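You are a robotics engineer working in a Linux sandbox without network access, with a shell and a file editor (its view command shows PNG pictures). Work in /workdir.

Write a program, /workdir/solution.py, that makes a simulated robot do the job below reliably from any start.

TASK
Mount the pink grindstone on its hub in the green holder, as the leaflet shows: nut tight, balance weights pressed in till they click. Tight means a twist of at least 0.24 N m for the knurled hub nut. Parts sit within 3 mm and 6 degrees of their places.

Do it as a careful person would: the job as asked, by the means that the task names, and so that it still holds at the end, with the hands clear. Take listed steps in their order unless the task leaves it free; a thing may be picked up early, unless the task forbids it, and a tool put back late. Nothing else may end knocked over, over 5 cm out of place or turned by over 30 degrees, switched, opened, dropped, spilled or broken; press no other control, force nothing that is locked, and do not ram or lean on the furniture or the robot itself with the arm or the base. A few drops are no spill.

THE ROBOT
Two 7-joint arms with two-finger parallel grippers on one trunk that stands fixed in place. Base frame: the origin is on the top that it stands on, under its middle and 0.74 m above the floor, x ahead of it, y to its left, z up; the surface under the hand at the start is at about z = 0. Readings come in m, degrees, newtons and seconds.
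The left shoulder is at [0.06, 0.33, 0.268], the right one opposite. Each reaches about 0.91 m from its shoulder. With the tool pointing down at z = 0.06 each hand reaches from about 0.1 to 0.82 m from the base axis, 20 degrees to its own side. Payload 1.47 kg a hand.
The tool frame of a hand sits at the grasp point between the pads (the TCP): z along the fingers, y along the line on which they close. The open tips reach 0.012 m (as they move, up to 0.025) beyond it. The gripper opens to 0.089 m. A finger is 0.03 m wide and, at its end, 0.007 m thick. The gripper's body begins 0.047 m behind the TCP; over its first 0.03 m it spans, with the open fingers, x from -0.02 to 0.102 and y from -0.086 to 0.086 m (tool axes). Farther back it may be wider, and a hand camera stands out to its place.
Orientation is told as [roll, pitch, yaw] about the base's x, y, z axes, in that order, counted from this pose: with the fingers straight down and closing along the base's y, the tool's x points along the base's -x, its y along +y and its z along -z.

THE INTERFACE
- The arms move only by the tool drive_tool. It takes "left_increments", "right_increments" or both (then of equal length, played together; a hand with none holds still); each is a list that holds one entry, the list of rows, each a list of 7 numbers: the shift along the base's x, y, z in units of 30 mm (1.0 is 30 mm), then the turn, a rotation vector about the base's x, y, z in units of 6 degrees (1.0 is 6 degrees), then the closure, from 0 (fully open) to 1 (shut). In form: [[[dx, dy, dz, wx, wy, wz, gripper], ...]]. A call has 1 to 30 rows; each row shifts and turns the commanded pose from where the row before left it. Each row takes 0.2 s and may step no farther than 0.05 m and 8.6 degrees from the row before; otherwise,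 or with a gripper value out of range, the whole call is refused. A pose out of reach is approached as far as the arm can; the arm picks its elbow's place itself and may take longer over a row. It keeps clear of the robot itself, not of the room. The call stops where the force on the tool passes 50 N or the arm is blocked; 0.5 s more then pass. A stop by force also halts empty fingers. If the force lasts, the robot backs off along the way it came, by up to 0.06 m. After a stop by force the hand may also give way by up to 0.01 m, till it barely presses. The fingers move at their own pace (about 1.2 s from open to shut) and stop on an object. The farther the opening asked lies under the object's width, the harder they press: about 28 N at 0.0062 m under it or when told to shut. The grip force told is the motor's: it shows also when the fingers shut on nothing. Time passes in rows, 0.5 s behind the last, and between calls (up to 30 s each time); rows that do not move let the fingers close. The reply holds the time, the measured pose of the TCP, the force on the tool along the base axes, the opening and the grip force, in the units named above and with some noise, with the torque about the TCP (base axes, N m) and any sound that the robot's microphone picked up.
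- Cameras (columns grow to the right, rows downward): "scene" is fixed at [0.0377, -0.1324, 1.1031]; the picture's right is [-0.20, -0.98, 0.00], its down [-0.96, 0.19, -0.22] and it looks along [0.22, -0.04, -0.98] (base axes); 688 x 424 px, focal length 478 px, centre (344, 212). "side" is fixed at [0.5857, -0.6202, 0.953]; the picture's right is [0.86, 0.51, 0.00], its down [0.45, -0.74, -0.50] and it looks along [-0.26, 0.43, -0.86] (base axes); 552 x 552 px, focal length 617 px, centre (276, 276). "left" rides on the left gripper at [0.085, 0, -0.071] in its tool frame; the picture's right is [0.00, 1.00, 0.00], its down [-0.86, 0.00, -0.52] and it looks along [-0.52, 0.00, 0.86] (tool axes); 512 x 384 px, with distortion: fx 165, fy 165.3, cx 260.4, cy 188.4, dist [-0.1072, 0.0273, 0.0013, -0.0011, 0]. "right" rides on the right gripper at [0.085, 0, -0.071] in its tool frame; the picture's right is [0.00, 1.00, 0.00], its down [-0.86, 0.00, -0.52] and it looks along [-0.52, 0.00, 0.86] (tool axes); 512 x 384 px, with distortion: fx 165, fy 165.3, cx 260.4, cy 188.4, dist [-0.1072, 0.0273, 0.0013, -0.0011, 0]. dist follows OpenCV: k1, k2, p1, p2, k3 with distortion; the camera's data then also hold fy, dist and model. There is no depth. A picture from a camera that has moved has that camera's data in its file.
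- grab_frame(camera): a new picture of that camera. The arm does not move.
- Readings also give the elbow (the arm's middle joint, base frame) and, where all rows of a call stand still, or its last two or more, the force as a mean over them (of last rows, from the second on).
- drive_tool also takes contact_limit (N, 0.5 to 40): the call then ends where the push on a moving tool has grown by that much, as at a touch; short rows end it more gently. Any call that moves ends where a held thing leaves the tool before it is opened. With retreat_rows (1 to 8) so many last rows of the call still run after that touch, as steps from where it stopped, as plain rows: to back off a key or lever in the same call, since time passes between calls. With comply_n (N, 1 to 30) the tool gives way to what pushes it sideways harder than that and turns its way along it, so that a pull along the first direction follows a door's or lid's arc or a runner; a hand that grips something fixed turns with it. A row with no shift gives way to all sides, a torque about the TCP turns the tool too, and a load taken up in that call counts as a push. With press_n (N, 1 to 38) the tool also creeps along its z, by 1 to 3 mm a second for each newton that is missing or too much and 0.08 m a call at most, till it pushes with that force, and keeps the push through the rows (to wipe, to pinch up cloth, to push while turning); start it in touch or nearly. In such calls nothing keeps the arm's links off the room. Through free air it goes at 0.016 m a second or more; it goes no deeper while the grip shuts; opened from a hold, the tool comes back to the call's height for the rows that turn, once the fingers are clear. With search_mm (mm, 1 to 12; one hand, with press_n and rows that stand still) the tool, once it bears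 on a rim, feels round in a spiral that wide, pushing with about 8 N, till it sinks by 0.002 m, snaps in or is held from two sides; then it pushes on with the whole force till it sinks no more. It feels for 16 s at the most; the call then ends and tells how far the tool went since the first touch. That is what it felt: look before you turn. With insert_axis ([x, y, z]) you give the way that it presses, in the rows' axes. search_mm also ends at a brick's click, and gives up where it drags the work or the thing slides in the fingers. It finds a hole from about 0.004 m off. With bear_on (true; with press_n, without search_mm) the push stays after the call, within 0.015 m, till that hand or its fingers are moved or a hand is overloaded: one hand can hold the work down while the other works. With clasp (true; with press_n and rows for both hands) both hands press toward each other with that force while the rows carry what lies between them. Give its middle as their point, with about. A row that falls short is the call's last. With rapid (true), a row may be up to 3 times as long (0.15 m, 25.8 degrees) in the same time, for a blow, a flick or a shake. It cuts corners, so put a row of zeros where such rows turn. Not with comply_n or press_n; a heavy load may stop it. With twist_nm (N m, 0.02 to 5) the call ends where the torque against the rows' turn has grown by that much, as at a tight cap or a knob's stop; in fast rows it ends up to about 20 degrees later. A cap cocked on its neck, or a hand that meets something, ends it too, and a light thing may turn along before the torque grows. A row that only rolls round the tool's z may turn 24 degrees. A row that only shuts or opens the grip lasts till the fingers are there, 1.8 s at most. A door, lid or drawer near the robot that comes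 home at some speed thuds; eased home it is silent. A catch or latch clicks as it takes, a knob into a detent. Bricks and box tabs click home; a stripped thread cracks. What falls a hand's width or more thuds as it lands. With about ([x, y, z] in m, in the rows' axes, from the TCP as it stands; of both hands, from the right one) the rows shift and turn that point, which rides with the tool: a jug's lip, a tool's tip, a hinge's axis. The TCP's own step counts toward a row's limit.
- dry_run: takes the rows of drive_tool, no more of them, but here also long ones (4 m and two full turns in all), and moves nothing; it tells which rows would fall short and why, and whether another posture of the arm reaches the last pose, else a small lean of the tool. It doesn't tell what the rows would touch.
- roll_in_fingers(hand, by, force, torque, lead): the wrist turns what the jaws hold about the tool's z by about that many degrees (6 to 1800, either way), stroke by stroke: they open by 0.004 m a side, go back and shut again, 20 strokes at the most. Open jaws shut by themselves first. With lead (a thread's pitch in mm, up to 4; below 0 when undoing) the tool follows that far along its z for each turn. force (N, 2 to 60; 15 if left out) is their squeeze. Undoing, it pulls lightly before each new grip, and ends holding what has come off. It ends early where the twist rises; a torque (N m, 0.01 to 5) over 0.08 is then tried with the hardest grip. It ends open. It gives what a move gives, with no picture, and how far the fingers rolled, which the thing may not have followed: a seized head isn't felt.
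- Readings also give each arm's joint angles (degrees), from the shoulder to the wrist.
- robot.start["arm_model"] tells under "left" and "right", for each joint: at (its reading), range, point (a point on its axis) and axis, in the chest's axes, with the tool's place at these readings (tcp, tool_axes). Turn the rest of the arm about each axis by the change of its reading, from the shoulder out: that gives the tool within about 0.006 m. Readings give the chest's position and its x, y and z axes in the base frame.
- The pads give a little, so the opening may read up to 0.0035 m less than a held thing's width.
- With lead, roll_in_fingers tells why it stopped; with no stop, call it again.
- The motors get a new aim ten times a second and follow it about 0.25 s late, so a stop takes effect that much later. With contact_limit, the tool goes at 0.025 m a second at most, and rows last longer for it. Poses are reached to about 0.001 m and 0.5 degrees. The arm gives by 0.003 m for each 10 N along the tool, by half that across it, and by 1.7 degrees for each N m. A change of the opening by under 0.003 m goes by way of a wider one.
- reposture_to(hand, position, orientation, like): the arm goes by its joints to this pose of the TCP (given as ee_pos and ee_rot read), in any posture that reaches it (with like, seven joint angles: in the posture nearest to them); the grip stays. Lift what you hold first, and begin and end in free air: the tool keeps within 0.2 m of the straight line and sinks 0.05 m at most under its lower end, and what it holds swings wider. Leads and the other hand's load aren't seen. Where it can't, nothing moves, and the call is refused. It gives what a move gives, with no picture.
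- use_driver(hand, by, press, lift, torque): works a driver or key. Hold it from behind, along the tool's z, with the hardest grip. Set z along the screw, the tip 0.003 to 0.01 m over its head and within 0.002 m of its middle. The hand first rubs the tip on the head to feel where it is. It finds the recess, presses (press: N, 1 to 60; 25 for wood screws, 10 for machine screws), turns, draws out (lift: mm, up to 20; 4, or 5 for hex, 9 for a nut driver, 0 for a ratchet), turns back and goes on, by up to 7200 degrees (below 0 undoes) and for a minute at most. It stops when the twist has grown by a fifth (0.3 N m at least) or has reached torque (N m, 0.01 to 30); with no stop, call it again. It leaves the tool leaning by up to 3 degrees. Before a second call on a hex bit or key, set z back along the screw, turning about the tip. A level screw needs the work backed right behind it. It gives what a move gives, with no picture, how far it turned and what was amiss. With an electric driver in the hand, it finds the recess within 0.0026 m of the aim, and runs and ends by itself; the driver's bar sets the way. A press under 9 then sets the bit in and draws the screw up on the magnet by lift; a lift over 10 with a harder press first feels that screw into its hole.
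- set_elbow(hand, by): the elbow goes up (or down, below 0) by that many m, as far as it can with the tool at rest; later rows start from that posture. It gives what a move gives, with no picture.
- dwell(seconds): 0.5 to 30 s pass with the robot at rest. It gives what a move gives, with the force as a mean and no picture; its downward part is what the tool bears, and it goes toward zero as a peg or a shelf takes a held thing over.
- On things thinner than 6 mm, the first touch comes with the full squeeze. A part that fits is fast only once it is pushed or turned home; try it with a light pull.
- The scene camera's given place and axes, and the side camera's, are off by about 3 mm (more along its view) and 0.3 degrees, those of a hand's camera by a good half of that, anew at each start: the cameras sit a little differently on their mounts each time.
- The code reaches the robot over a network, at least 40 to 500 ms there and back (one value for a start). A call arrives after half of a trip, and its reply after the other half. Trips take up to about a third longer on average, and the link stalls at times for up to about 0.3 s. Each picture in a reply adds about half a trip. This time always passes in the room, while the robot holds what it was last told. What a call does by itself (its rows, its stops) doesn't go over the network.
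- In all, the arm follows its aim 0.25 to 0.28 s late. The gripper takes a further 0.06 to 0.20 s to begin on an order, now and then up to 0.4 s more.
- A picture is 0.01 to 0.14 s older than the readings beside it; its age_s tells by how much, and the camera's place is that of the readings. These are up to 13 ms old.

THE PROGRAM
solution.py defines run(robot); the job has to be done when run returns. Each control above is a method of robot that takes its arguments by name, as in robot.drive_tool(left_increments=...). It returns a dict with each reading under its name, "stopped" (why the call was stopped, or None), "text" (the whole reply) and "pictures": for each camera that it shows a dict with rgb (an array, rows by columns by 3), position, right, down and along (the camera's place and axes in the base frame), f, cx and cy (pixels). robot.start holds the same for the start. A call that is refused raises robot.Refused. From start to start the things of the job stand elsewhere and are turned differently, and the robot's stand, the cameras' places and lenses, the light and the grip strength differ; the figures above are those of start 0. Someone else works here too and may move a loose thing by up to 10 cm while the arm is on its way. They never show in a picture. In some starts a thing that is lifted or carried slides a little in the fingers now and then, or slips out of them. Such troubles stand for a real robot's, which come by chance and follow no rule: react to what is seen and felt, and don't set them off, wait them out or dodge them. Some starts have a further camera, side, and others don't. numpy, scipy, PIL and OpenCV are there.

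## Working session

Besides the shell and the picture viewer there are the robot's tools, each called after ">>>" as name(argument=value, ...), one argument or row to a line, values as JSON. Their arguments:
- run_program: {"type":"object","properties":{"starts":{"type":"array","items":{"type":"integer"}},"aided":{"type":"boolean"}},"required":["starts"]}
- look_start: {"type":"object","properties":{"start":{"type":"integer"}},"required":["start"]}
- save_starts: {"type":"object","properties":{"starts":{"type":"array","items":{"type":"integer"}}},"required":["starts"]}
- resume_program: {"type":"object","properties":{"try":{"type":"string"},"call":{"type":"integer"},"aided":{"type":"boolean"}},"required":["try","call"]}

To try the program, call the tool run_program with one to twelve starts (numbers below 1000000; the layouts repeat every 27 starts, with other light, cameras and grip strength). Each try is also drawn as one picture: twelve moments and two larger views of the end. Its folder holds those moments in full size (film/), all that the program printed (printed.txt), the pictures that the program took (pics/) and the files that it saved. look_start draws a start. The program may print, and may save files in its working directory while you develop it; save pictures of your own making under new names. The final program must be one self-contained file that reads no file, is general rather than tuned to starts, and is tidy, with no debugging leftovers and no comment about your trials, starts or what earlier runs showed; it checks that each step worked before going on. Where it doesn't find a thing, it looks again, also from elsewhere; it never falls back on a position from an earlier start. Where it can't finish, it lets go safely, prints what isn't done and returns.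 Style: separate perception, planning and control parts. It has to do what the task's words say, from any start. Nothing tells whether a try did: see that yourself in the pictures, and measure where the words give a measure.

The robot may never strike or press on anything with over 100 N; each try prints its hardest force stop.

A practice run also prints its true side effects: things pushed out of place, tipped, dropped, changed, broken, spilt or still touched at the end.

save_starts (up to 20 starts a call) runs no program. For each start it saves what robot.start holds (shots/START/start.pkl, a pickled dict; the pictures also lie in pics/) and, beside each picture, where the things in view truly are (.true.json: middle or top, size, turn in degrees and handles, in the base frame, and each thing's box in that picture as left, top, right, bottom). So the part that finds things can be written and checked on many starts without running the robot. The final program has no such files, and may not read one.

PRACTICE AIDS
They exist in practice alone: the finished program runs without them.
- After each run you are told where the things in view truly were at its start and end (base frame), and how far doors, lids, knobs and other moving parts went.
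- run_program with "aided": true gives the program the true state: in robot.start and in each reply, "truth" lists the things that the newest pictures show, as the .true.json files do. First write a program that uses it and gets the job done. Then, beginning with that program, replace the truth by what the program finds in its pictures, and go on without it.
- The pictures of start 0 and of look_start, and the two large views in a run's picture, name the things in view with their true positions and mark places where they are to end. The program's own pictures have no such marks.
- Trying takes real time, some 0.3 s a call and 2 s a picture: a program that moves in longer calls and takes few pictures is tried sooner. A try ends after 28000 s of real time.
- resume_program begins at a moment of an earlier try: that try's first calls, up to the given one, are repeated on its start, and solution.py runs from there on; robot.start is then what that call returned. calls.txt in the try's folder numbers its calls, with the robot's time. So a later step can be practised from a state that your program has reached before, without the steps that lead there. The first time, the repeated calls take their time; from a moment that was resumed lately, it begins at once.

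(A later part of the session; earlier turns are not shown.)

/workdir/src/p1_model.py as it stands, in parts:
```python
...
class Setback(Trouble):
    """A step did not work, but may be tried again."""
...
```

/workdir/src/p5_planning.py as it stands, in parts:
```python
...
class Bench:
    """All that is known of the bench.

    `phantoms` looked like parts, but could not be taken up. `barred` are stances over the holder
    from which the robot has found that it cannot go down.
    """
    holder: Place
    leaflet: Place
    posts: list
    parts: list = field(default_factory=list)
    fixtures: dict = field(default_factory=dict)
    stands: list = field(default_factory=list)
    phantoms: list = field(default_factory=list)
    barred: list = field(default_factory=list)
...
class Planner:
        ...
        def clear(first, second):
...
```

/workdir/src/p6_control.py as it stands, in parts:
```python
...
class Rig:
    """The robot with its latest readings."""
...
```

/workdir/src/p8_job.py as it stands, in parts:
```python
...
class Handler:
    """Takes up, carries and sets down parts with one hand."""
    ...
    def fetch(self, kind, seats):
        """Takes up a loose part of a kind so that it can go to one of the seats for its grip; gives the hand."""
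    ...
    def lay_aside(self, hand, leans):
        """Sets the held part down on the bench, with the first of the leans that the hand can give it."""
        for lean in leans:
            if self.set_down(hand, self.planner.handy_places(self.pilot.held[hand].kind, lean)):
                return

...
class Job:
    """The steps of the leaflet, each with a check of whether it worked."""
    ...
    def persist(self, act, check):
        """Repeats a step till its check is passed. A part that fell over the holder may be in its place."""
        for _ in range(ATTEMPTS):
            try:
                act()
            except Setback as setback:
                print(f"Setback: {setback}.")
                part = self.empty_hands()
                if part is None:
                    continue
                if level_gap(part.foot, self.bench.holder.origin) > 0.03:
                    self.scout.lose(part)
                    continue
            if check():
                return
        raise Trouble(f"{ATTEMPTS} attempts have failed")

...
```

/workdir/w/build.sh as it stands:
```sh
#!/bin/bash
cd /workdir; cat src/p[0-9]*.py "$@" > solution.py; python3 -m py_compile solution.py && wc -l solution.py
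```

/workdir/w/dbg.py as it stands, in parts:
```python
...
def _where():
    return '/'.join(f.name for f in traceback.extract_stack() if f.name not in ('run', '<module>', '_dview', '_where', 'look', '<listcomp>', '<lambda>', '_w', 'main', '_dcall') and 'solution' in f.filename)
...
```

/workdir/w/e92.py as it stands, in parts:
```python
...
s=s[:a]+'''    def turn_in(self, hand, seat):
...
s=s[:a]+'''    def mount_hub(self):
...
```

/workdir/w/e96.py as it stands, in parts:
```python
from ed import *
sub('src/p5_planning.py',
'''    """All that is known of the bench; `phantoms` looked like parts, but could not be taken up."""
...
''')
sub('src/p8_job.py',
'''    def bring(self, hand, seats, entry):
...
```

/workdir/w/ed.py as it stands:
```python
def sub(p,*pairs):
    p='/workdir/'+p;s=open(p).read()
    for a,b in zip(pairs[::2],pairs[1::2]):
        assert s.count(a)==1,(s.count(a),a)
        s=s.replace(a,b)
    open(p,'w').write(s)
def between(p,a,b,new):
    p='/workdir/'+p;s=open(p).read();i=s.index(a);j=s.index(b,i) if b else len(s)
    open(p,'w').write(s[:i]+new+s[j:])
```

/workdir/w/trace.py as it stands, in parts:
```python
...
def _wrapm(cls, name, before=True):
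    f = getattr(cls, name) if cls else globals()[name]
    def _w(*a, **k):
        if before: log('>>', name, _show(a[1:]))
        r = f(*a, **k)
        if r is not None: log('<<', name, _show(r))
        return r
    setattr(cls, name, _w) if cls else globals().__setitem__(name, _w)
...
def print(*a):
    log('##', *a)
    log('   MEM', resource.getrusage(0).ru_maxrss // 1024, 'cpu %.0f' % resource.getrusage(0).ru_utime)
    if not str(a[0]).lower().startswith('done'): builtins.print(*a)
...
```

>>> run_program(
  starts=[165],
  aided=true,
)

```text
start 165: the program ran to its end; ended at 690 s after 382 calls; force stops 0; side effects: none; picture: runs/051_start165/film.png
truly, at the start (base frame, m): wheel hub middle [0.22, 0.332, 0.035], turned 68.0 degrees; blue card blotter middle [0.417, 0.322, 0.021], turned -116.0 degrees; pink grindstone middle [0.352, -0.205, 0.038], turned -122.0 degrees; blue card blotter middle [0.376, 0.235, 0.021], turned -116.0 degrees; outer flange middle [0.329, 0.069, 0.006], turned -167.0 degrees; knurled hub nut middle [0.109, -0.139, 0.01], turned 11.0 degrees; brass balance weight middle [0.243, -0.005, 0.012], turned 71.0 degrees; brass balance weight middle [0.184, -0.115, 0.012], turned 120.0 degrees; brass balance weight middle [0.346, -0.35, 0.012], turned 64.0 degrees; wheel rest middle [0.352, -0.205, 0.019], turned -122.0 degrees; weight block middle [0.255, -0.31, 0.007], turned -90.0 degrees; blotter board middle [0.396, 0.278, 0.013], turned -116.0 degrees; leaflet middle [0.596, -0.073, 0.133], turned -92.0 degrees
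truly, at the end (base frame, m): wheel hub middle [0.33, -0.075, 0.066], turned -2.0 degrees; blue card blotter middle [0.33, -0.075, 0.073], turned -166.0 degrees; pink grindstone middle [0.33, -0.075, 0.065], turned -115.0 degrees; blue card blotter middle [0.33, -0.075, 0.056], turned -164.0 degrees; outer flange middle [0.33, -0.076, 0.08], turned 177.0 degrees; knurled hub nut middle [0.33, -0.075, 0.095], turned -5.0 degrees; brass balance weight middle [0.311, -0.086, 0.091], turned 126.0 degrees; brass balance weight middle [0.331, -0.054, 0.091], turned -173.0 degrees; brass balance weight middle [0.348, -0.087, 0.091], turned 27.0 degrees; weight block middle [0.255, -0.31, 0.007], turned -90.0 degrees; blotter board middle [0.396, 0.278, 0.013], turned -116.0 degrees; wheel rest middle [0.351, -0.205, 0.019], turned -122.0 degrees
```

```bash
cd /workdir && sed -n '/Done: nut tight/,$p' runs/051_start165/log.txt | grep -v "view \|dwell\|SHARE\|MEM" | cut -c1-200 | sed -n 18,75p
```

```text
    571.0 drive l contact_limit=6 [334.8 -41.3 136. ] [0.0, 0.0, 83.2] F [0.7, -0.2, 0.0] Mz -0.03 w 0.0121 20.5  
    572.2 drive l contact_limit=6 [335.2 -39.8 136. ] [0.0, 0.0, 83.1] F [-0.3, -0.5, -0.3] Mz 0.01 w 0.0121 20.5  
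   FIT check_grip weight [333.9 -50.  100.3] ax [-0.  0.] s0.69 ERR [-0.1 -0.  -0.2] tilt 0 yaw -172.0
   HELD weight moved [-0. -0.  0.] pitch -0.0 -> -0.0 before: ERR [-0.1 -0.  -0.2] tilt 0 yaw -172.0
    575.0 drive l contact_limit=6 [333.1 -43.4 125.5] [0.0, 0.0, 83.1] F [0.4, 0.0, -0.1] Mz -0.01 w 0.0121 20.5  
    576.2 drive l contact_limit=6 [333.3 -41.9 126.4] [0.0, 0.0, 82.6] F [1.1, 0.4, -0.9] Mz 0.04 w 0.0121 19.9  
    577.3 drive l contact_limit=6 [334.7 -42.6 126.3] [0.0, 0.0, 83.1] F [-0.1, 0.1, 0.3] Mz 0.0 w 0.0121 20.3  
<< rise 0.0116
    579.5 drive l contact_limit=10 [335.2 -44.5 121. ] [-0.2, 0.2, 83.1] F [0.2, -0.6, 0.6] Mz -0.02 w 0.0121 20.9  STOP stopped in row 8 (left hand): the force on the tool changed by as much as was a
<< rise 0.0063
    584.0 drive l press_n=10 search_mm=3 [332.2 -43.4 113.1] [-0.2, 1.5, 83.0] F [0.0, -0.9, 0.1] Mz -0.01 w 0.0121 20.3  STOP stopped in row 3 (left hand): it sank and bears again, or is held from tw
      > the left tool went since the first touch: [-0.0028, 0.0008, -0.0074]
      > heard: snap
<< rise -0.0013
>> release [left]
    585.0 drive l  [332.1 -43.3 113. ] [-0.2, 1.5, 83.0] F [-1.1, 0.5, -0.1] Mz 0.01 w 0.02 0.0  
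    586.6 drive l  [332.7 -42.8 127.5] [-0.2, 1.5, 83.0] F [0.1, -0.5, -0.6] Mz -0.04 w 0.02 0.2  
    588.0 drive l  [332.3 -42.3 154.1] [-0.2, 1.5, 83.0] F [-0.1, -0.1, 0.4] Mz 0.01 w 0.02 0.2  
<< release weight [331.  -54.6  77.7] ax [-0.   1.5]
>> inspect_weight []
    588.9 repos l  [333.9 -40.2 153.5] [0.1, 0.1, 82.9] F [-0.7, -0.1, 0.1] Mz 0.02 w 0.02 0.0 dq7 
    592.7 repos l  [292.  -45.4 154.4] [0.1, 0.1, 172.9] F [0.0, -0.7, 0.7] Mz 0.0 w 0.02 0.1 dq10 
   FIT inspect_weight weight [331.1 -53.7  79. ] ax [0. 0.] s0.78 ERR [ 0.1  0.3 -0.5] tilt 0 yaw -173.0
   FIT inspect_weight weight [309.8 -83.9  79. ] ax [0. 0.] s0.29 ERR [-21.2 -29.9  -0.5] tilt 0 yaw -173.0
   FIT inspect_weight weight [347.1 -89.6  79. ] ax [0. 0.] s0.39 ERR [ 16.1 -35.6  -0.5] tilt 0 yaw -173.0
<< inspect_weight True
## Done: first weight in.
    596.3 drive r  [ 313.9 -422.7  307.6] [0.1, -0.1, 160.1] F [0.2, 0.2, 0.3] Mz 0.01 w 0.0257 0.1  
    597.6 repos r  [ 356.2 -350.2  158.2] [0.2, -0.1, -180.0] F [-1.0, 0.2, 0.4] Mz -0.01 w 0.0257 0.1 dq0 
>> grasp [weight [ 345.7 -350.6    0. ] ax [0. 0.]; right [ 356. -351.  158.] yaw -180 pitch 0 c0.1; weight [-10.5   0.   35.4] ax [0. 0.]]
   FIT confirm weight [ 346.4 -349.7    0. ] ax [0. 0.] s0.78 ERR [ 0.4  0.3 -0.5] tilt 0 yaw 64.0
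    600.9 drive r  [ 355.5 -349.1   64.9] [0.1, 0.1, 180.0] F [0.7, 0.4, -0.1] Mz -0.03 w 0.0257 0.1  
   FIT confirm weight [ 346.7 -350.1    0. ] ax [0. 0.] s0.75 ERR [ 0.7 -0.1 -0.5] tilt 0 yaw 64.0
    604.3 drive r contact_limit=5 [ 359.2 -350.4   35.8] [-0.2, -0.1, -180.0] F [-0.2, 0.9, -0.5] Mz 0.01 w 0.0257 0.1  
    605.5 drive r contact_limit=5 [ 356.5 -350.2   34.7] [-0.2, -0.2, -180.0] F [0.1, -0.2, -0.3] Mz -0.01 w 0.0257 0.0  
    606.7 drive r contact_limit=5 [ 357.1 -350.9   35.6] [0.2, 0.1, -180.0] F [0.6, -0.1, -0.1] Mz -0.01 w 0.0257 0.0  
    608.1 drive r  [ 357.1 -351.    35.5] [0.2, 0.0, -180.0] F [0.2, -0.1, -0.4] Mz 0.01 w 0.0119 20.0  
    609.6 drive r  [ 357.  -350.2   43.7] [0.2, 0.0, -180.0] F [0.2, 0.0, 0.4] Mz -0.02 w 0.0119 20.6  
    611.8 drive r  [ 357.1 -351.   160.1] [0.2, 0.1, -180.0] F [-0.1, -0.5, 0.2] Mz 0.02 w 0.0119 20.9  
<< grasp True
    613.7 repos l  [313.7 237.7 307.9] [0.1, 0.0, 160.3] F [0.2, 0.9, -0.2] Mz 0.02 w 0.02 0.0 dq1 
    616.0 repos r  [355.3 -93.9 158. ] [0.0, -0.3, 143.3] F [-0.4, -0.3, 1.0] Mz 0.03 w 0.0119 19.9 dq2 
   FIT check_grip weight [347.3 -88.1 122.5] ax [ 0.2 -0.2] s0.63 ERR [ 0.4 -0.1 -0. ] tilt 1 yaw 28.0
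   HELD weight moved [0. 0. 0.] pitch 0.0 -> 0.0 before: ERR [ 0.4 -0.1 -0. ] tilt 1 yaw 28.0
    619.2 drive r contact_limit=6 [356.9 -96.8 136.8] [-0.2, 0.4, 142.8] F [-0.2, 0.3, 0.6] Mz 0.02 w 0.0119 20.4  
    620.4 drive r contact_limit=6 [358.  -94.8 135.1] [0.3, 0.2, 142.8] F [0.6, 0.8, 0.5] Mz -0.01 w 0.0119 19.8  
    621.6 drive r contact_limit=6 [357.4 -95.8 136.2] [-0.1, -0.3, 143.3] F [-0.3, 0.1, 0.9] Mz 0.04 w 0.0119 20.7  
   FIT check_grip weight [349.  -89.4 100.8] ax [ 0.2 -0.3] s0.76 ERR [ 0.  -0.5  0.3] tilt 1 yaw 27.0
   HELD weight moved [ 0.  0. -0.] pitch 0.0 -> 0.0 before: ERR [ 0.  -0.5  0.3] tilt 1 yaw 27.0
    624.3 drive r contact_limit=6 [355.9 -95.5 125.8] [-0.1, -0.2, 142.8] F [0.5, 0.2, -0.4] Mz 0.01 w 0.0119 20.2  
    625.5 drive r contact_limit=6 [356.2 -93.9 125.7] [0.1, 0.2, 142.8] F [0.5, -0.9, -0.5] Mz -0.02 w 0.0119 20.4  
<< rise 0.0112
    628.4 drive r contact_limit=10 [356.6 -93.6 114.5] [0.1, 0.2, 142.8] F [1.5, -0.3, 0.7] Mz 0.01 w 0.0119 19.8  STOP stopped in row 10 (right hand): the force on the tool changed by as much as was 
      > heard: snap
<< rise -0.0000
<< rise -0.0000
>> release [right]
    629.4 drive r  [355.6 -94.2 114.4] [0.1, 0.2, 142.8] F [0.1, -0.1, -0.4] Mz 0.01 w 0.0195 0.0  
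```

```bash
cd /workdir && cat > w/t97.py <<'E'

T97 = {'laid': False}
_ih = Job.in_holes
def _w(self, held):
    seats = sorted(_ih(self, held), key=lambda s: s[0][0])
    return seats[1:] or seats
Job.in_holes = _w
_mw = Job.mount_weight
def _w(self):
    if len(self.empty_holes) == 1 and not T97['laid']:
        T97['laid'] = True
        hand = self.handler.fetch('weight', self.in_holes)
        self.handler.lay_aside(hand, (50,))
        raise Setback('FAKE laid down')
    return _mw(self)
Job.mount_weight = _w
_wrapm(Handler, 'come_over')
_rr = Rig.reaches
def _w(self, poses):
    r = _rr(self, poses)
    if not r: print('NOT IN REACH', _where())
    return r
Rig.reaches = _w
E
w/build.sh w/dbg.py w/trace.py w/t97.py
```

```text
2699 solution.py
```

>>> run_program(
  starts=[165,138,174,175],
  aided=true,
)

```text
start 165: the program ran to its end; ended at 761 s after 402 calls; force stops 0; side effects: none; picture: runs/052_start165/film.png
truly, at the start (base frame, m): wheel hub middle [0.22, 0.332, 0.035], turned 68.0 degrees; blue card blotter middle [0.417, 0.322, 0.021], turned -116.0 degrees; pink grindstone middle [0.352, -0.205, 0.038], turned -122.0 degrees; blue card blotter middle [0.376, 0.235, 0.021], turned -116.0 degrees; outer flange middle [0.329, 0.069, 0.006], turned -167.0 degrees; knurled hub nut middle [0.109, -0.139, 0.01], turned 11.0 degrees; brass balance weight middle [0.243, -0.005, 0.012], turned 71.0 degrees; brass balance weight middle [0.184, -0.115, 0.012], turned 120.0 degrees; brass balance weight middle [0.346, -0.35, 0.012], turned 64.0 degrees; wheel rest middle [0.352, -0.205, 0.019], turned -122.0 degrees; weight block middle [0.255, -0.31, 0.007], turned -90.0 degrees; blotter board middle [0.396,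 0.278, 0.013], turned -116.0 degrees; leaflet middle [0.596, -0.073, 0.133], turned -92.0 degrees
truly, at the end (base frame, m): wheel hub middle [0.33, -0.075, 0.066], turned -2.0 degrees; blue card blotter middle [0.33, -0.075, 0.073], turned -164.0 degrees; pink grindstone middle [0.33, -0.075, 0.065], turned -109.0 degrees; blue card blotter middle [0.33, -0.075, 0.056], turned -164.0 degrees; outer flange middle [0.33, -0.075, 0.08], turned 163.0 degrees; knurled hub nut middle [0.33, -0.075, 0.095], turned -4.0 degrees; brass balance weight middle [0.309, -0.08, 0.091], turned 154.0 degrees; brass balance weight middle [0.336, -0.055, 0.091], turned 175.0 degrees; brass balance weight middle [0.345, -0.091, 0.091], turned 15.0 degrees; wheel rest middle [0.351, -0.205, 0.019], turned -122.0 degrees; weight block middle [0.255, -0.31, 0.007], turned -90.0 degrees; blotter board middle [0.396, 0.278, 0.013], turned -116.0 degrees
Setback: FAKE laid down.

start 138: the program ran to its end; ended at 788 s after 432 calls; force stops 0; side effects: none; picture: runs/052_start138/film.png
truly, at the start (base frame, m): wheel hub middle [0.22, 0.332, 0.035], turned 68.0 degrees; blue card blotter middle [0.417, 0.322, 0.021], turned -116.0 degrees; pink grindstone middle [0.352, -0.205, 0.038], turned -122.0 degrees; blue card blotter middle [0.376, 0.235, 0.021], turned -116.0 degrees; outer flange middle [0.329, 0.069, 0.006], turned -167.0 degrees; knurled hub nut middle [0.109, -0.139, 0.01], turned 11.0 degrees; brass balance weight middle [0.243, -0.005, 0.012], turned 71.0 degrees; brass balance weight middle [0.184, -0.115, 0.012], turned 120.0 degrees; brass balance weight middle [0.346, -0.35, 0.012], turned 64.0 degrees; wheel rest middle [0.352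, -0.205, 0.019], turned -122.0 degrees; weight block middle [0.255, -0.31, 0.007], turned -90.0 degrees; leaflet middle [0.596, -0.073, 0.133], turned -92.0 degrees; blotter board middle [0.396, 0.278, 0.013], turned -116.0 degrees; black crate middle [0.67, -0.485, 0.052], turned -87.0 degrees
truly, at the end (base frame, m): wheel hub middle [0.33, -0.075, 0.066], turned -1.0 degrees; blue card blotter middle [0.33, -0.075, 0.073], turned 152.0 degrees; pink grindstone middle [0.33, -0.075, 0.065], turned -109.0 degrees; blue card blotter middle [0.33, -0.075, 0.056], turned 167.0 degrees; outer flange middle [0.33, -0.075, 0.08], turned 176.0 degrees; knurled hub nut middle [0.33, -0.075, 0.095], turned 10.0 degrees; brass balance weight middle [0.348, -0.087, 0.091], turned -97.0 degrees; brass balance weight middle [0.332, -0.053, 0.091], turned -170.0 degrees; brass balance weight middle [0.311, -0.085, 0.091], turned 60.0 degrees; blotter board middle [0.396, 0.278, 0.013], turned -116.0 degrees; weight block middle [0.255, -0.31, 0.007], turned -90.0 degrees; wheel rest middle [0.352, -0.205, 0.019], turned -122.0 degrees
Setback: the weight is no longer where it was seen.
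Setback: the weight first had to be moved to where there is more room.

start 174: the program ran to its end; ended at 1011 s after 453 calls; force stops 0; side effects: none; picture: runs/052_start174/film.png
truly, at the start (base frame, m): wheel hub middle [0.067, -0.199, 0.035], turned 93.0 degrees; blue card blotter middle [0.183, 0.001, 0.021], turned -29.0 degrees; pink grindstone middle [0.487, -0.297, 0.038], turned -61.0 degrees; blue card blotter middle [0.267, -0.046, 0.021], turned -29.0 degrees; outer flange middle [0.118, -0.091, 0.006], turned -81.0 degrees; knurled hub nut middle [0.288, -0.336, 0.01], turned -94.0 degrees; brass balance weight middle [0.452, -0.068, 0.012], turned -43.0 degrees; brass balance weight middle [0.483, -0.103, 0.012], turned -165.0 degrees; brass balance weight middle [0.435, -0.519, 0.012], turned 161.0 degrees; leaflet middle [0.518, 0.079, 0.133], turned -41.0 degrees; wheel rest middle [0.487, -0.297, 0.019], turned -61.0 degrees; weight block middle [0.47, -0.392, 0.007], turned -45.0 degrees; blotter board middle [0.225, -0.022, 0.013], turned -29.0 degrees
truly, at the end (base frame, m): wheel hub middle [0.357, -0.173, 0.066], turned -47.0 degrees; blue card blotter middle [0.357, -0.173, 0.073], turned 29.0 degrees; pink grindstone middle [0.357, -0.174, 0.065], turned -70.0 degrees; blue card blotter middle [0.357, -0.173, 0.056], turned -62.0 degrees; outer flange middle [0.357, -0.173, 0.08], turned -82.0 degrees; knurled hub nut middle [0.357, -0.173, 0.095], turned -79.0 degrees; brass balance weight middle [0.336, -0.176, 0.091], turned 67.0 degrees; brass balance weight middle [0.371, -0.19, 0.091], turned 158.0 degrees; brass balance weight middle [0.366, -0.153, 0.091], turned -146.0 degrees; weight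 block middle [0.47, -0.392, 0.007], turned -45.0 degrees
Setback: FAKE laid down.

start 175: the program ran to its end; ended at 1152 s after 530 calls; force stops 0; side effects: none; picture: runs/052_start175/film.png
truly, at the start (base frame, m): wheel hub middle [0.285, 0.4, 0.035], turned -32.0 degrees; blue card blotter middle [0.405, 0.295, 0.021], turned -83.0 degrees; pink grindstone middle [0.343, -0.242, 0.038], turned -78.0 degrees; blue card blotter middle [0.416, 0.199, 0.021], turned -83.0 degrees; outer flange middle [0.269, 0.156, 0.006], turned -163.0 degrees; knurled hub nut middle [0.22, -0.008, 0.01], turned -92.0 degrees; brass balance weight middle [0.206, -0.311, 0.012], turned -134.0 degrees; brass balance weight middle [0.294, -0.4, 0.012], turned -115.0 degrees; brass balance weight middle [0.417, -0.047, 0.012], turned -124.0 degrees; wheel rest middle [0.343, -0.242, 0.019], turned -78.0 degrees; leaflet middle [0.575, 0.047, 0.133], turned -90.0 degrees; weight block middle [0.255, -0.31, 0.007], turned -90.0 degrees; blotter board middle [0.411, 0.247, 0.013], turned -83.0 degrees
truly, at the end (base frame, m): wheel hub middle [0.33, -0.075, 0.066], turned -91.0 degrees; blue card blotter middle [0.329, -0.075, 0.073], turned -149.0 degrees; pink grindstone middle [0.33, -0.075, 0.065], turned -79.0 degrees; blue card blotter middle [0.33, -0.076, 0.056], turned -98.0 degrees; outer flange middle [0.33, -0.075, 0.08], turned -164.0 degrees; knurled hub nut middle [0.33, -0.075, 0.095], turned -97.0 degrees; brass balance weight middle [0.314, -0.09, 0.091], turned -59.0 degrees; brass balance weight middle [0.351, -0.08, 0.091], turned -102.0 degrees; brass balance weight middle [0.324, -0.054, 0.091], turned 85.0 degrees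; weight block middle [0.255, -0.31, 0.007], turned -90.0 degrees; blotter board middle [0.411, 0.247, 0.013], turned -83.0 degrees; wheel rest middle [0.343, -0.242, 0.019], turned -77.0 degrees; leaflet middle [0.575, 0.047, 0.133], turned -90.0 degrees
Setback: FAKE laid down.
Setback: the weight first had to be moved to where there is more room.
```

```bash
cd /workdir && for s in 165 138 174 175; do echo == $s; sed -n '/Done: nut tight/,$p' runs/052_start$s/log.txt | grep  "come_over\|##\|out of reach\|grasp \[\|leant\|set_aside" | cut -c1-200; done
```

```text
== 165
## Done: nut tight.
>> grasp [weight [ 184.  -115.1    0. ] ax [0. 0.]; left [ 194. -112.  158.] yaw 15 pitch 0 c0.0; weight [10.5  0.  35.4] ax [0. 0.]]
>> come_over [left; [[[ 0.3374 -0.0543  0.079 ]; 70.5000]; [[ 0.3443 -0.0918  0.079 ]; -49.5000]]]
<< come_over [left [341. -45. 158.] yaw 70 pitch 0 c0.0; [ 0.3374 -0.0543  0.079 ]]
## Done: first weight in.
>> grasp [weight [ 345.9 -350.1    0. ] ax [0. 0.]; right [ 356. -350.  158.] yaw -180 pitch 0 c0.1; weight [-10.5   0.   35.4] ax [0. 0.]]
>> come_over [right; [[[ 0.3443 -0.0918  0.079 ]; 130.5000]]]
<< come_over [right [351. -99. 158.] yaw 130 pitch 0 c0.0; [ 0.3443 -0.0918  0.079 ]]
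## Done: second weight in.
>> grasp [weight [242.9  -4.9   0. ] ax [0. 0.]; right [235.   2. 158.] yaw -45 pitch 0 c0.2; weight [-10.5   0.   35.4] ax [0. 0.]]
## Setback: FAKE laid down.
>> grasp [weight [229.  143.5   6. ] ax [ 39.6 -41.4]; right [327.  42. 147.] yaw -46 pitch 45 c1.6; weight [ 0.4  0.  33.8] ax [-40.5   0. ]]
>> come_over [right; [[[ 0.3084 -0.0791  0.079 ]; 10.5000]]]
<< come_over [right [286. -83. 147.] yaw 10 pitch -45 c0.7; [ 0.3084 -0.0791  0.079 ]]
## Done: third weight in.
== 138
## Done: nut tight.
>> grasp [weight [ 183.8 -115.     0. ] ax [0. 0.]; left [ 194. -112.  158.] yaw 15 pitch 0 c0.0; weight [10.5  0.  35.4] ax [0. 0.]]
>> come_over [left; [[[ 0.3317 -0.0531  0.079 ]; 85.5000]; [[ 0.3481 -0.0875  0.079 ]; -34.5000]]]
<< come_over [left [332. -43. 159.] yaw 86 pitch 0 c0.0; [ 0.3317 -0.0531  0.079 ]]
## Done: first weight in.
>> grasp [weight [ 346.  -350.2    0. ] ax [0. 0.]; right [ 356. -350.  158.] yaw -180 pitch 0 c0.1; weight [-10.5   0.   35.4] ax [0. 0.]]
## Setback: the weight is no longer where it was seen.
>> grasp [weight [243.2  -5.    0. ] ax [0. 0.]; right [236.   2. 158.] yaw -45 pitch 0 c0.2; weight [-10.5   0.   35.4] ax [0. 0.]]
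>> come_over [right; [[[ 0.3481 -0.0875  0.079 ]; 145.5000]]]
<< come_over [right [357. -94. 158.] yaw 145 pitch 0 c0.0; [ 0.3481 -0.0875  0.079 ]]
## Done: second weight in.
>> set_aside [weight [ 270.2 -414.     6. ] ax [43.8 36.9]; .]
>> grasp [weight [ 270.2 -414.     6. ] ax [43.8 36.9]; right [ 302. -387.  147.] yaw -140 pitch -15 c5.2; weight [-3.5  0.  25.4] ax [55.3  0. ]]
   view 82 right persist/fetch/set_aside/take_up/grasp
   view 83 right persist/fetch/set_aside/take_up/grasp
   view 84 right persist/fetch/set_aside/set_down/check_grip
   view 85 right persist/fetch/set_aside/set_down/lose/search_for/search_near/look_from
   view 86 right persist/fetch/set_aside/set_down/lose/search_for/search_near/look_from
   view 87 right persist/fetch/set_aside/set_down/lose/search_for/search_near/look_from
<< set_aside True
## Setback: the weight first had to be moved to where there is more room.
>> grasp [weight [383.4  76.6   6. ] ax [39.9 41.1]; left [482. 178. 147.] yaw 46 pitch 45 c0.5; weight [ 0.4  0.  33.8] ax [-40.5   0. ]]
>> come_over [left; [[[ 0.3101 -0.0845  0.079 ]; 25.5000]]]
<< come_over [left [289. -94. 147.] yaw 26 pitch -45 c0.2; [ 0.3101 -0.0845  0.079 ]]
## Done: third weight in.
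== 174
## Done: nut tight.
>> grasp [weight [ 435.2 -519.     0. ] ax [0. 0.]; right [ 445. -516.  158.] yaw 15 pitch 0 c0.0; weight [10.5  0.  35.4] ax [0. 0.]]
>> come_over [right; [[[ 0.3654 -0.1528  0.079 ]; 68.0000]; [[ 0.3707 -0.1905  0.079 ]; -52.0000]]]
<< come_over [right [ 369. -143.  158.] yaw 68 pitch 0 c0.0; [ 0.3654 -0.1528  0.079 ]]
## Done: first weight in.
>> grasp [weight [ 483.5 -102.7    0. ] ax [0. 0.]; left [ 494. -105.  158.] yaw 165 pitch 0 c0.1; weight [-10.5   0.   35.4] ax [0. 0.]]
>> come_over [left; [[[ 0.3707 -0.1905  0.079 ]; 128.0000]]]
<< come_over [left [ 377. -199.  159.] yaw 128 pitch 0 c0.0; [ 0.3707 -0.1905  0.079 ]]
## Done: second weight in.
>> grasp [weight [451.6 -68.3  -0. ] ax [0. 0.]; left [454. -58. 158.] yaw 75 pitch 0 c0.2; weight [10.5  0.  35.4] ax [0. 0.]]
## Setback: FAKE laid down.
>> grasp [weight [450.4 -67.3   0. ] ax [0. 0.]; left [453. -57. 158.] yaw 75 pitch 0 c0.2; weight [10.5  0.  35.4] ax [0. 0.]]
>> come_over [left; [[[ 0.3354 -0.1763  0.079 ]; -172.0000]]]
<< come_over [left [ 325. -178.  158.] yaw -172 pitch 0 c0.0; [ 0.3354 -0.1763  0.079 ]]
## Done: third weight in.
== 175
## Done: nut tight.
>> grasp [weight [389.2  85.4  -0. ] ax [0. 0.]; left [386.  75. 158.] yaw -105 pitch 0 c0.0; weight [10.5  0.  35.4] ax [0. 0.]]
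>> come_over [left; [[[ 0.3253 -0.0535  0.079 ]; 102.5000]; [[ 0.351  -0.0816  0.079 ]; -17.5000]]]
<< come_over [left [323. -44. 159.] yaw 102 pitch 0 c0.0; [ 0.3253 -0.0535  0.079 ]]
## Done: first weight in.
>> grasp [weight [ 293.3 -399.3    0. ] ax [0. 0.]; right [ 302. -405.  158.] yaw 150 pitch 0 c0.4; weight [-10.5   0.   35.4] ax [0. 0.]]
>> come_over [right; [[[ 0.351  -0.0816  0.079 ]; 162.5000]]]
<< come_over [right [360. -85. 159.] yaw 162 pitch 0 c0.0; [ 0.351  -0.0816  0.079 ]]
## Done: second weight in.
>> grasp [weight [ 206.3 -310.9    0. ] ax [0. 0.]; left [ 184. -228.  154.] yaw 105 pitch 28 c3.3; weight [ 3.3  0.  37.2] ax [26.9  0. ]]
## Setback: FAKE laid down.
>> set_aside [weight [292.4 189.    6. ] ax [  1.5 -57.3]; .]
>> grasp [weight [292.4 189.    6. ] ax [  1.5 -57.3]; left [293. 174. 143.] yaw -88 pitch 0 c3.4; weight [14.5  0.  20.4] ax [-57.3   0. ]]
   view 95 left persist/mount_weight/fetch/set_aside/take_up/grasp
   view 96 left persist/mount_weight/fetch/set_aside/take_up/grasp
   view 97 left persist/mount_weight/fetch/set_aside/set_down/check_grip
   view 98 left persist/mount_weight/fetch/set_aside/set_down/lose/search_for/search_near/look_from
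   view 99 left persist/mount_weight/fetch/set_aside/set_down/lose/search_for/search_near/look_from
   view 100 left persist/mount_weight/fetch/set_aside/set_down/lose/search_for/search_near/look_from
<< set_aside True
## Setback: the weight first had to be moved to where there is more room.
>> grasp [weight [261.6  78.7   6. ] ax [39.9 41.1]; left [397. 218. 145.] yaw 46 pitch 55 c1.2; weight [-2.2  0.  35.2] ax [-32.9   0. ]]
>> come_over [left; [[[ 0.3138 -0.0899  0.079 ]; 42.5000]]]
<< come_over [left [ 298. -104.  150.] yaw 42 pitch -35 c0.1; [ 0.3138 -0.0899  0.079 ]]
## Done: third weight in.
```

```bash
cd /workdir && cat > w/t98.py <<'E'

T98 = {'hub': 1, 'blotter': 1, 'flange': 2, 'nut': 1, 'weight': 3, 'last': 1}
_wrapm(Handler, 'come_over')
_co = Handler.come_over
def _w(self, hand, seats):
    kind = self.pilot.held[hand].kind
    if kind == 'weight' and len(seats) == 1: kind = 'last'
    real = Rig.reaches
    def fake(rig, poses):
        if T98[kind]:
            T98[kind] -= 1; print('FAKE refusal', kind); return False
        return real(rig, poses)
    Rig.reaches = fake
    try: return _co(self, hand, seats)
    finally: Rig.reaches = real
Handler.come_over = _w
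E
w/build.sh w/dbg.py w/trace.py w/t98.py
```

```text
2692 solution.py
```

>>> run_program(
  starts=[177,178],
  aided=true,
)

```text
start 177: the program ran to its end; ended at 1351 s after 773 calls; force stops 0; side effects: none; picture: runs/053_start177/film.png
truly, at the start (base frame, m): wheel hub middle [0.305, -0.002, 0.035], turned 6.0 degrees; blue card blotter middle [0.082, 0.075, 0.021], turned -27.0 degrees; pink grindstone middle [0.548, -0.29, 0.038], turned -61.0 degrees; blue card blotter middle [0.167, 0.032, 0.021], turned -27.0 degrees; outer flange middle [0.11, -0.092, 0.006], turned -161.0 degrees; knurled hub nut middle [0.274, -0.116, 0.01], turned 157.0 degrees; brass balance weight middle [0.49, -0.131, 0.012], turned 58.0 degrees; brass balance weight middle [0.265, -0.192, 0.012], turned -118.0 degrees; brass balance weight middle [0.42, -0.093, 0.012], turned 33.0 degrees; weight block middle [0.47, -0.393, 0.007], turned -45.0 degrees; leaflet middle [0.553, 0.073, 0.133], turned -40.0 degrees; wheel rest middle [0.548, -0.29, 0.019], turned -61.0 degrees
truly, at the end (base frame, m): wheel hub middle [0.357, -0.173, 0.066], turned 43.0 degrees; blue card blotter middle [0.357, -0.174, 0.056], turned -91.0 degrees; pink grindstone middle [0.357, -0.174, 0.065], turned -74.0 degrees; blue card blotter middle [0.357, -0.173, 0.073], turned -59.0 degrees; outer flange middle [0.357, -0.173, 0.08], turned -72.0 degrees; knurled hub nut middle [0.357, -0.173, 0.095], turned 172.0 degrees; brass balance weight middle [0.361, -0.152, 0.091], turned -75.0 degrees; brass balance weight middle [0.336, -0.18, 0.091], turned 13.0 degrees; brass balance weight middle [0.373, -0.188, 0.091], turned -56.0 degrees; weight block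 middle [0.47, -0.393, 0.007], turned -45.0 degrees; wheel rest middle [0.548, -0.29, 0.019], turned -61.0 degrees; blotter board middle [0.124, 0.054, 0.013], turned -27.0 degrees
FAKE refusal hub
FAKE refusal blotter
FAKE refusal flange
FAKE refusal flange
FAKE refusal nut
FAKE refusal weight
Setback: the left arm finds no way to the place of the weight.
FAKE refusal weight
FAKE refusal weight
Setback: the left arm finds no way to the place of the weight.
Setback: the weight is no longer where it was seen.
Setback: no hand could take up the weight at [ 0.316 -0.257  0.006].
Setback: the weight first had to be moved to where there is more room.
Setback: the weight first had to be moved to where there is more room.
FAKE refusal last
Setback: the right arm finds no way to the place of the weight.

start 178: the program ran to its end; ended at 936 s after 474 calls; force stops 0; side effects: none; picture: runs/053_start178/film.png
truly, at the start (base frame, m): wheel hub middle [0.306, 0.339, 0.035], turned 113.0 degrees; blue card blotter middle [0.245, 0.134, 0.021], turned -100.0 degrees; pink grindstone middle [0.345, -0.351, 0.038], turned -81.0 degrees; blue card blotter middle [0.229, 0.04, 0.021], turned -100.0 degrees; outer flange middle [0.361, 0.039, 0.006], turned -52.0 degrees; knurled hub nut middle [0.222, -0.241, 0.01], turned 68.0 degrees; brass balance weight middle [0.134, -0.491, 0.012], turned -173.0 degrees; brass balance weight middle [0.207, -0.03, 0.012], turned -173.0 degrees; brass balance weight middle [0.364, -0.119, 0.006], turned 90.0 degrees; leaflet middle [0.531, -0.016, 0.133], turned -95.0 degrees; blotter board middle [0.237, 0.087, 0.013], turned -100.0 degrees; weight block middle [0.205, -0.36, 0.007], turned -90.0 degrees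; wheel rest middle [0.345, -0.351, 0.019], turned -81.0 degrees
truly, at the end (base frame, m): wheel hub middle [0.28, -0.125, 0.066], turned 179.0 degrees; blue card blotter middle [0.28, -0.125, 0.056], turned -98.0 degrees; pink grindstone middle [0.28, -0.125, 0.065], turned -81.0 degrees; blue card blotter middle [0.28, -0.125, 0.073], turned -149.0 degrees; outer flange middle [0.28, -0.125, 0.08], turned -8.0 degrees; knurled hub nut middle [0.28, -0.125, 0.095], turned 25.0 degrees; brass balance weight middle [0.3, -0.117, 0.091], turned -74.0 degrees; brass balance weight middle [0.277, -0.147, 0.091], turned -103.0 degrees; brass balance weight middle [0.263, -0.112, 0.091], turned 109.0 degrees; wheel rest middle [0.344, -0.35, 0.019], turned -80.0 degrees; weight block middle [0.205, -0.36, 0.007], turned -90.0 degrees; blotter board middle [0.237, 0.087, 0.013], turned -100.0 degrees; leaflet middle [0.531, -0.016, 0.133], turned -95.0 degrees; black crate middle [0.62, -0.535, 0.052], turned -87.0 degrees
FAKE refusal hub
FAKE refusal blotter
FAKE refusal flange
FAKE refusal flange
FAKE refusal nut
FAKE refusal weight
Setback: the right arm finds no way to the place of the weight.
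FAKE refusal weight
FAKE refusal weight
Setback: the right arm finds no way to the place of the weight.
FAKE refusal last
Setback: the right arm finds no way to the place of the weight.
```

```bash
cd /workdir && cat > w/e97.py <<'E'
from ed import *
sub('src/p8_job.py',
'''A part that fell over the holder may be in its place."""
''','''A part that fell over the holder may be in its place."""
        self.bench.barred.clear()
''')
sub('src/p5_planning.py',
'''    from which the robot has found that it cannot go down.
''','''    from which the robot has found, in the present step, that it cannot go down.
''')
E
cd w && python3 e97.py && cd .. && w/build.sh && awk 'length>120' solution.py; grep -c DBG solution.py; python3 -m pyflakes solution.py 2>&1 | head; cat src/p7_scout.py
```

```text
2567 solution.py
0
python3.13: No module named pyflakes


# ======================================================================================
# The job
# ======================================================================================

SURVEY_SIDES = {"left": (0.38, 0.2), "right": (-0.33, -0.17)}


def find_bench(rig):
    """The holder and the leaflet, with the views that showed them."""
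    cameras = list(rig.robot.start["pictures"])
    views = [rig.view(camera, picture) for camera, picture in rig.robot.start["pictures"].items()]
    for _ in range(4):
        holder = find_holder(views)
        leaflet = holder and find_leaflet(views, holder)
        if leaflet:
            holder.yaw = leaflet.yaw + wrap(holder.yaw - leaflet.yaw, 90)
            feet = [chain.shoulder - [plugs, 0, 0] for chain in rig.chains.values() for plugs in (0.0, 0.05)]
            return Bench(holder, leaflet, [np.zeros(3)] + feet), views
        for hand in HANDS:
            homeward = unit((rig.chains[hand].shoulder - rig.position(hand)) * [1, 1, 0])
            rig.shift(hand, 0.05 * homeward + 0.02 * UP, contact_limit=8)
        views += rig.look(*cameras)
    raise Trouble("no picture shows the holder and the leaflet")


class Scout:
    """Takes the cameras to where they show what is needed, and keeps the knowledge of the bench fresh."""

    def __init__(self, pilot):
        self.pilot, self.rig, self.planner, self.bench = pilot, pilot.rig, pilot.planner, pilot.planner.bench
        self.doubted = set()

    def look(self, *cameras):
        views = self.rig.look(*cameras)
        for view in views:
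            view.screens = list(self.bench.parts)
        return views

    def look_from(self, eyes, hands=HANDS, pitches=(5, 20), yaws=YAWS):
        """A view from one of the given places, if a hand gets to any."""
        stance = self.pilot.reach_any([stance for hand in hands for stance in self.planner.outlooks(
            hand, eyes, pitches, self.rig.opening(hand), yaws)])
        return self.look(stance.hand) if stance else []

    def look_over(self, hand, depth, side):
        """A view from high over a place in the holder's axes, or from nearer to the holder."""
        places = [[depth * (2 * share - 1), side * share, 0.27] for share in (1.0, 0.85, 0.7, 0.5)]
        return self.look_from(self.bench.holder.to_base(places), [hand])

    def survey(self, views):
        """Calibrates the hands' cameras on the holder and finds everything on the bench."""
        bench = self.bench
        for hand, sides in SURVEY_SIDES.items():
            for side in sides:
                views += self.look_over(hand, -0.04, side)
            views += self.circle_holder(hand)
        self.calibrate(views)
        bench.leaflet = find_leaflet(views, bench.holder) or bench.leaflet
        bench.fixtures = find_fixtures(bench, views)
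        bench.note(find_loose_parts(bench, views, *bench.bounds()))
        if any(map(bench.misses, COUNTS)):
            self.search_bench()
        bench.surveyed = True

    def calibrate(self, views):
        """Fits the holder and the hands' cameras to the views, to which more are added while the fit is poor."""
        holder, errors, support = calibrate(views, self.bench.holder)
        for swerve in (-30.0, 15.0):
            if support < 0.62:
                views += [view for hand in HANDS for view in self.circle_holder(hand, swerve)]
                holder, errors, support = calibrate(views, holder)
        if support < 0.5:
            raise Trouble("the holder's edges do not fit the pictures of the hands' cameras")
        self.bench.holder, self.rig.mount_errors = holder, errors
        for view in views:
            view.remount(errors.get(view.camera, np.zeros(6)))

    def circle_holder(self, hand, swerve=0.0):
        """Close views of the holder from four sides, in turn along the fingers and from straight above."""
        rotations, views = tool_rotation(0.0, YAWS), []
        wrists = np.copysign(1, self.rig.joints()[hand][6]) * np.array([135, 45, -45, -135]) + swerve
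        for wrist, aside in zip(wrists, (0.06, 0.0, 0.06, 0.0)):
            stances = self.planner.stances(
                hand, self.bench.holder.origin + 0.105 * UP - aside * rotations[:, :, 0], rotations, np.zeros(3),
                hand_boxes(FULL_OPENING, FULL_OPENING), self.planner.obstacles(), least=0.012)
            if self.pilot.reach_any([replace(stance, cost=abs(stance.joints[6] - wrist)) for stance in stances]):
                views += self.look(hand)
        return views

    def search_bench(self):
        views = [view for hand, sides in SURVEY_SIDES.items() for side in (1.1 * sides[0], 0.6 * sides[1])
                 for depth in (-0.14, 0.08) for view in self.look_over(hand, depth, side)]
        self.bench.leaflet = find_leaflet(views + self.look("scene"), self.bench.holder) or self.bench.leaflet
        self.bench.note(find_loose_parts(self.bench, views, *self.bench.bounds()))

    def search_near(self, point):
        """Looks afresh, from three sides, at the bench around a point."""
        point, inward, views = point * [1, 1, 0], self.bench.holder.origin - point * [1, 1, 0], []
        for offset in 0.085 * heading(self.bench.holder.yaw + np.array([70.0, 180.0, 290.0])):
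            views += self.look_from([point + offset + share * inward + 0.24 * UP for share in (0.0, 0.25, 0.5)])
        self.bench.note(find_loose_parts(self.bench, views, point - 0.18, point + 0.18))

    def search_for(self, kind, points):
        """Searches round one point after another, till no part of a kind is missing."""
        while points and self.bench.misses(kind):
            self.search_near(points[0])
            points = [point for point in points if level_gap(point, points[0]) > 0.13]

    def lose(self, part):
        """Forgets a part that is not where it was thought to be; looks there, and on the way on which it slipped."""
        if part in self.bench.parts:
            self.bench.parts.remove(part)
        trail, self.pilot.trail = self.pilot.trail, []
        self.search_for(part.kind, [part.middle] + trail)

    def loose(self, kind):
        """The loose parts of a kind; at least one."""
        bench = self.bench
        if not bench.loose(kind):
            self.search_bench()
        if not bench.loose(kind):
            spots = lattice([-0.22, 0.0, 0.22], spaced(-0.44, 0.48, 0.23), [0.0])
            self.search_for(kind, list(bench.holder.to_base(sorted(spots, key=np.linalg.norm))))
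        if not bench.loose(kind):
            spots, bench.phantoms = [part.middle for part in bench.phantoms], []
            self.search_for(kind, spots)
        if not bench.loose(kind):
            raise Trouble(f"no loose {kind} is to be seen in a pose from which it can be mounted")
        return bench.loose(kind)

    @staticmethod
    def confirm(part, views):
        """Makes a part's place more exact; false if the views show that it is not there."""
        seen, support = fit_resting(views, [part], 0.004)
        if support < 0.75 * LEAST_SUPPORT[part.kind]:
            return share_in_sight(views, part) < 0.4
        part.foot, part.axis = seen.foot, seen.axis
        return True

    def expect(self, part, views):
        """Makes sure that a part and its neighbours are where they are thought to be, or else looks for them."""
        if not self.confirm(part, views):
            self.lose(part)
            if self.bench.misses(part.kind):
                self.bench.phantoms.append(part)
            raise Setback(f"the {part.kind} is no longer where it was seen")
        strays = [stray for stray in self.strayed(views, part.middle) if stray.kind not in self.doubted]
        if strays:
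            self.doubted.add(strays[0].kind)
            self.search_near(strays[0].middle)
            raise Setback(f"a {strays[0].kind} nearby did not show where it was seen")

    def strayed(self, views, point):
        """The loose parts near a point that the views should show plainly, but do not."""
        return [part for part in self.bench.loose()
                if level_gap(part.middle, point) < 0.2 and share_in_sight(views, part) == 1
                and fit_resting(views, [part], 0.004)[1] < 0.6 * LEAST_SUPPORT[part.kind]]

    def circle_stack(self, count):
        """Close views of the stack from several sides, with the nearer hand."""
        hand = min(HANDS, key=lambda hand: np.linalg.norm(self.rig.position(hand) - self.bench.holder.origin))
        views, first = [], azimuth(self.rig.rotation(hand)[:, 0])
        for bearing in first + np.arange(count) * 120.0:
            eyes = [self.bench.holder.origin + 0.05 * heading(bearing + swerve) + 0.225 * UP for swerve in (0, 35, -35)]
            views += self.look_from(eyes, [hand], (0,), bearing + np.array([180.0, 150.0, 210.0]))
        if len(views) < 2:
            views += self.look(hand)
        return views
```

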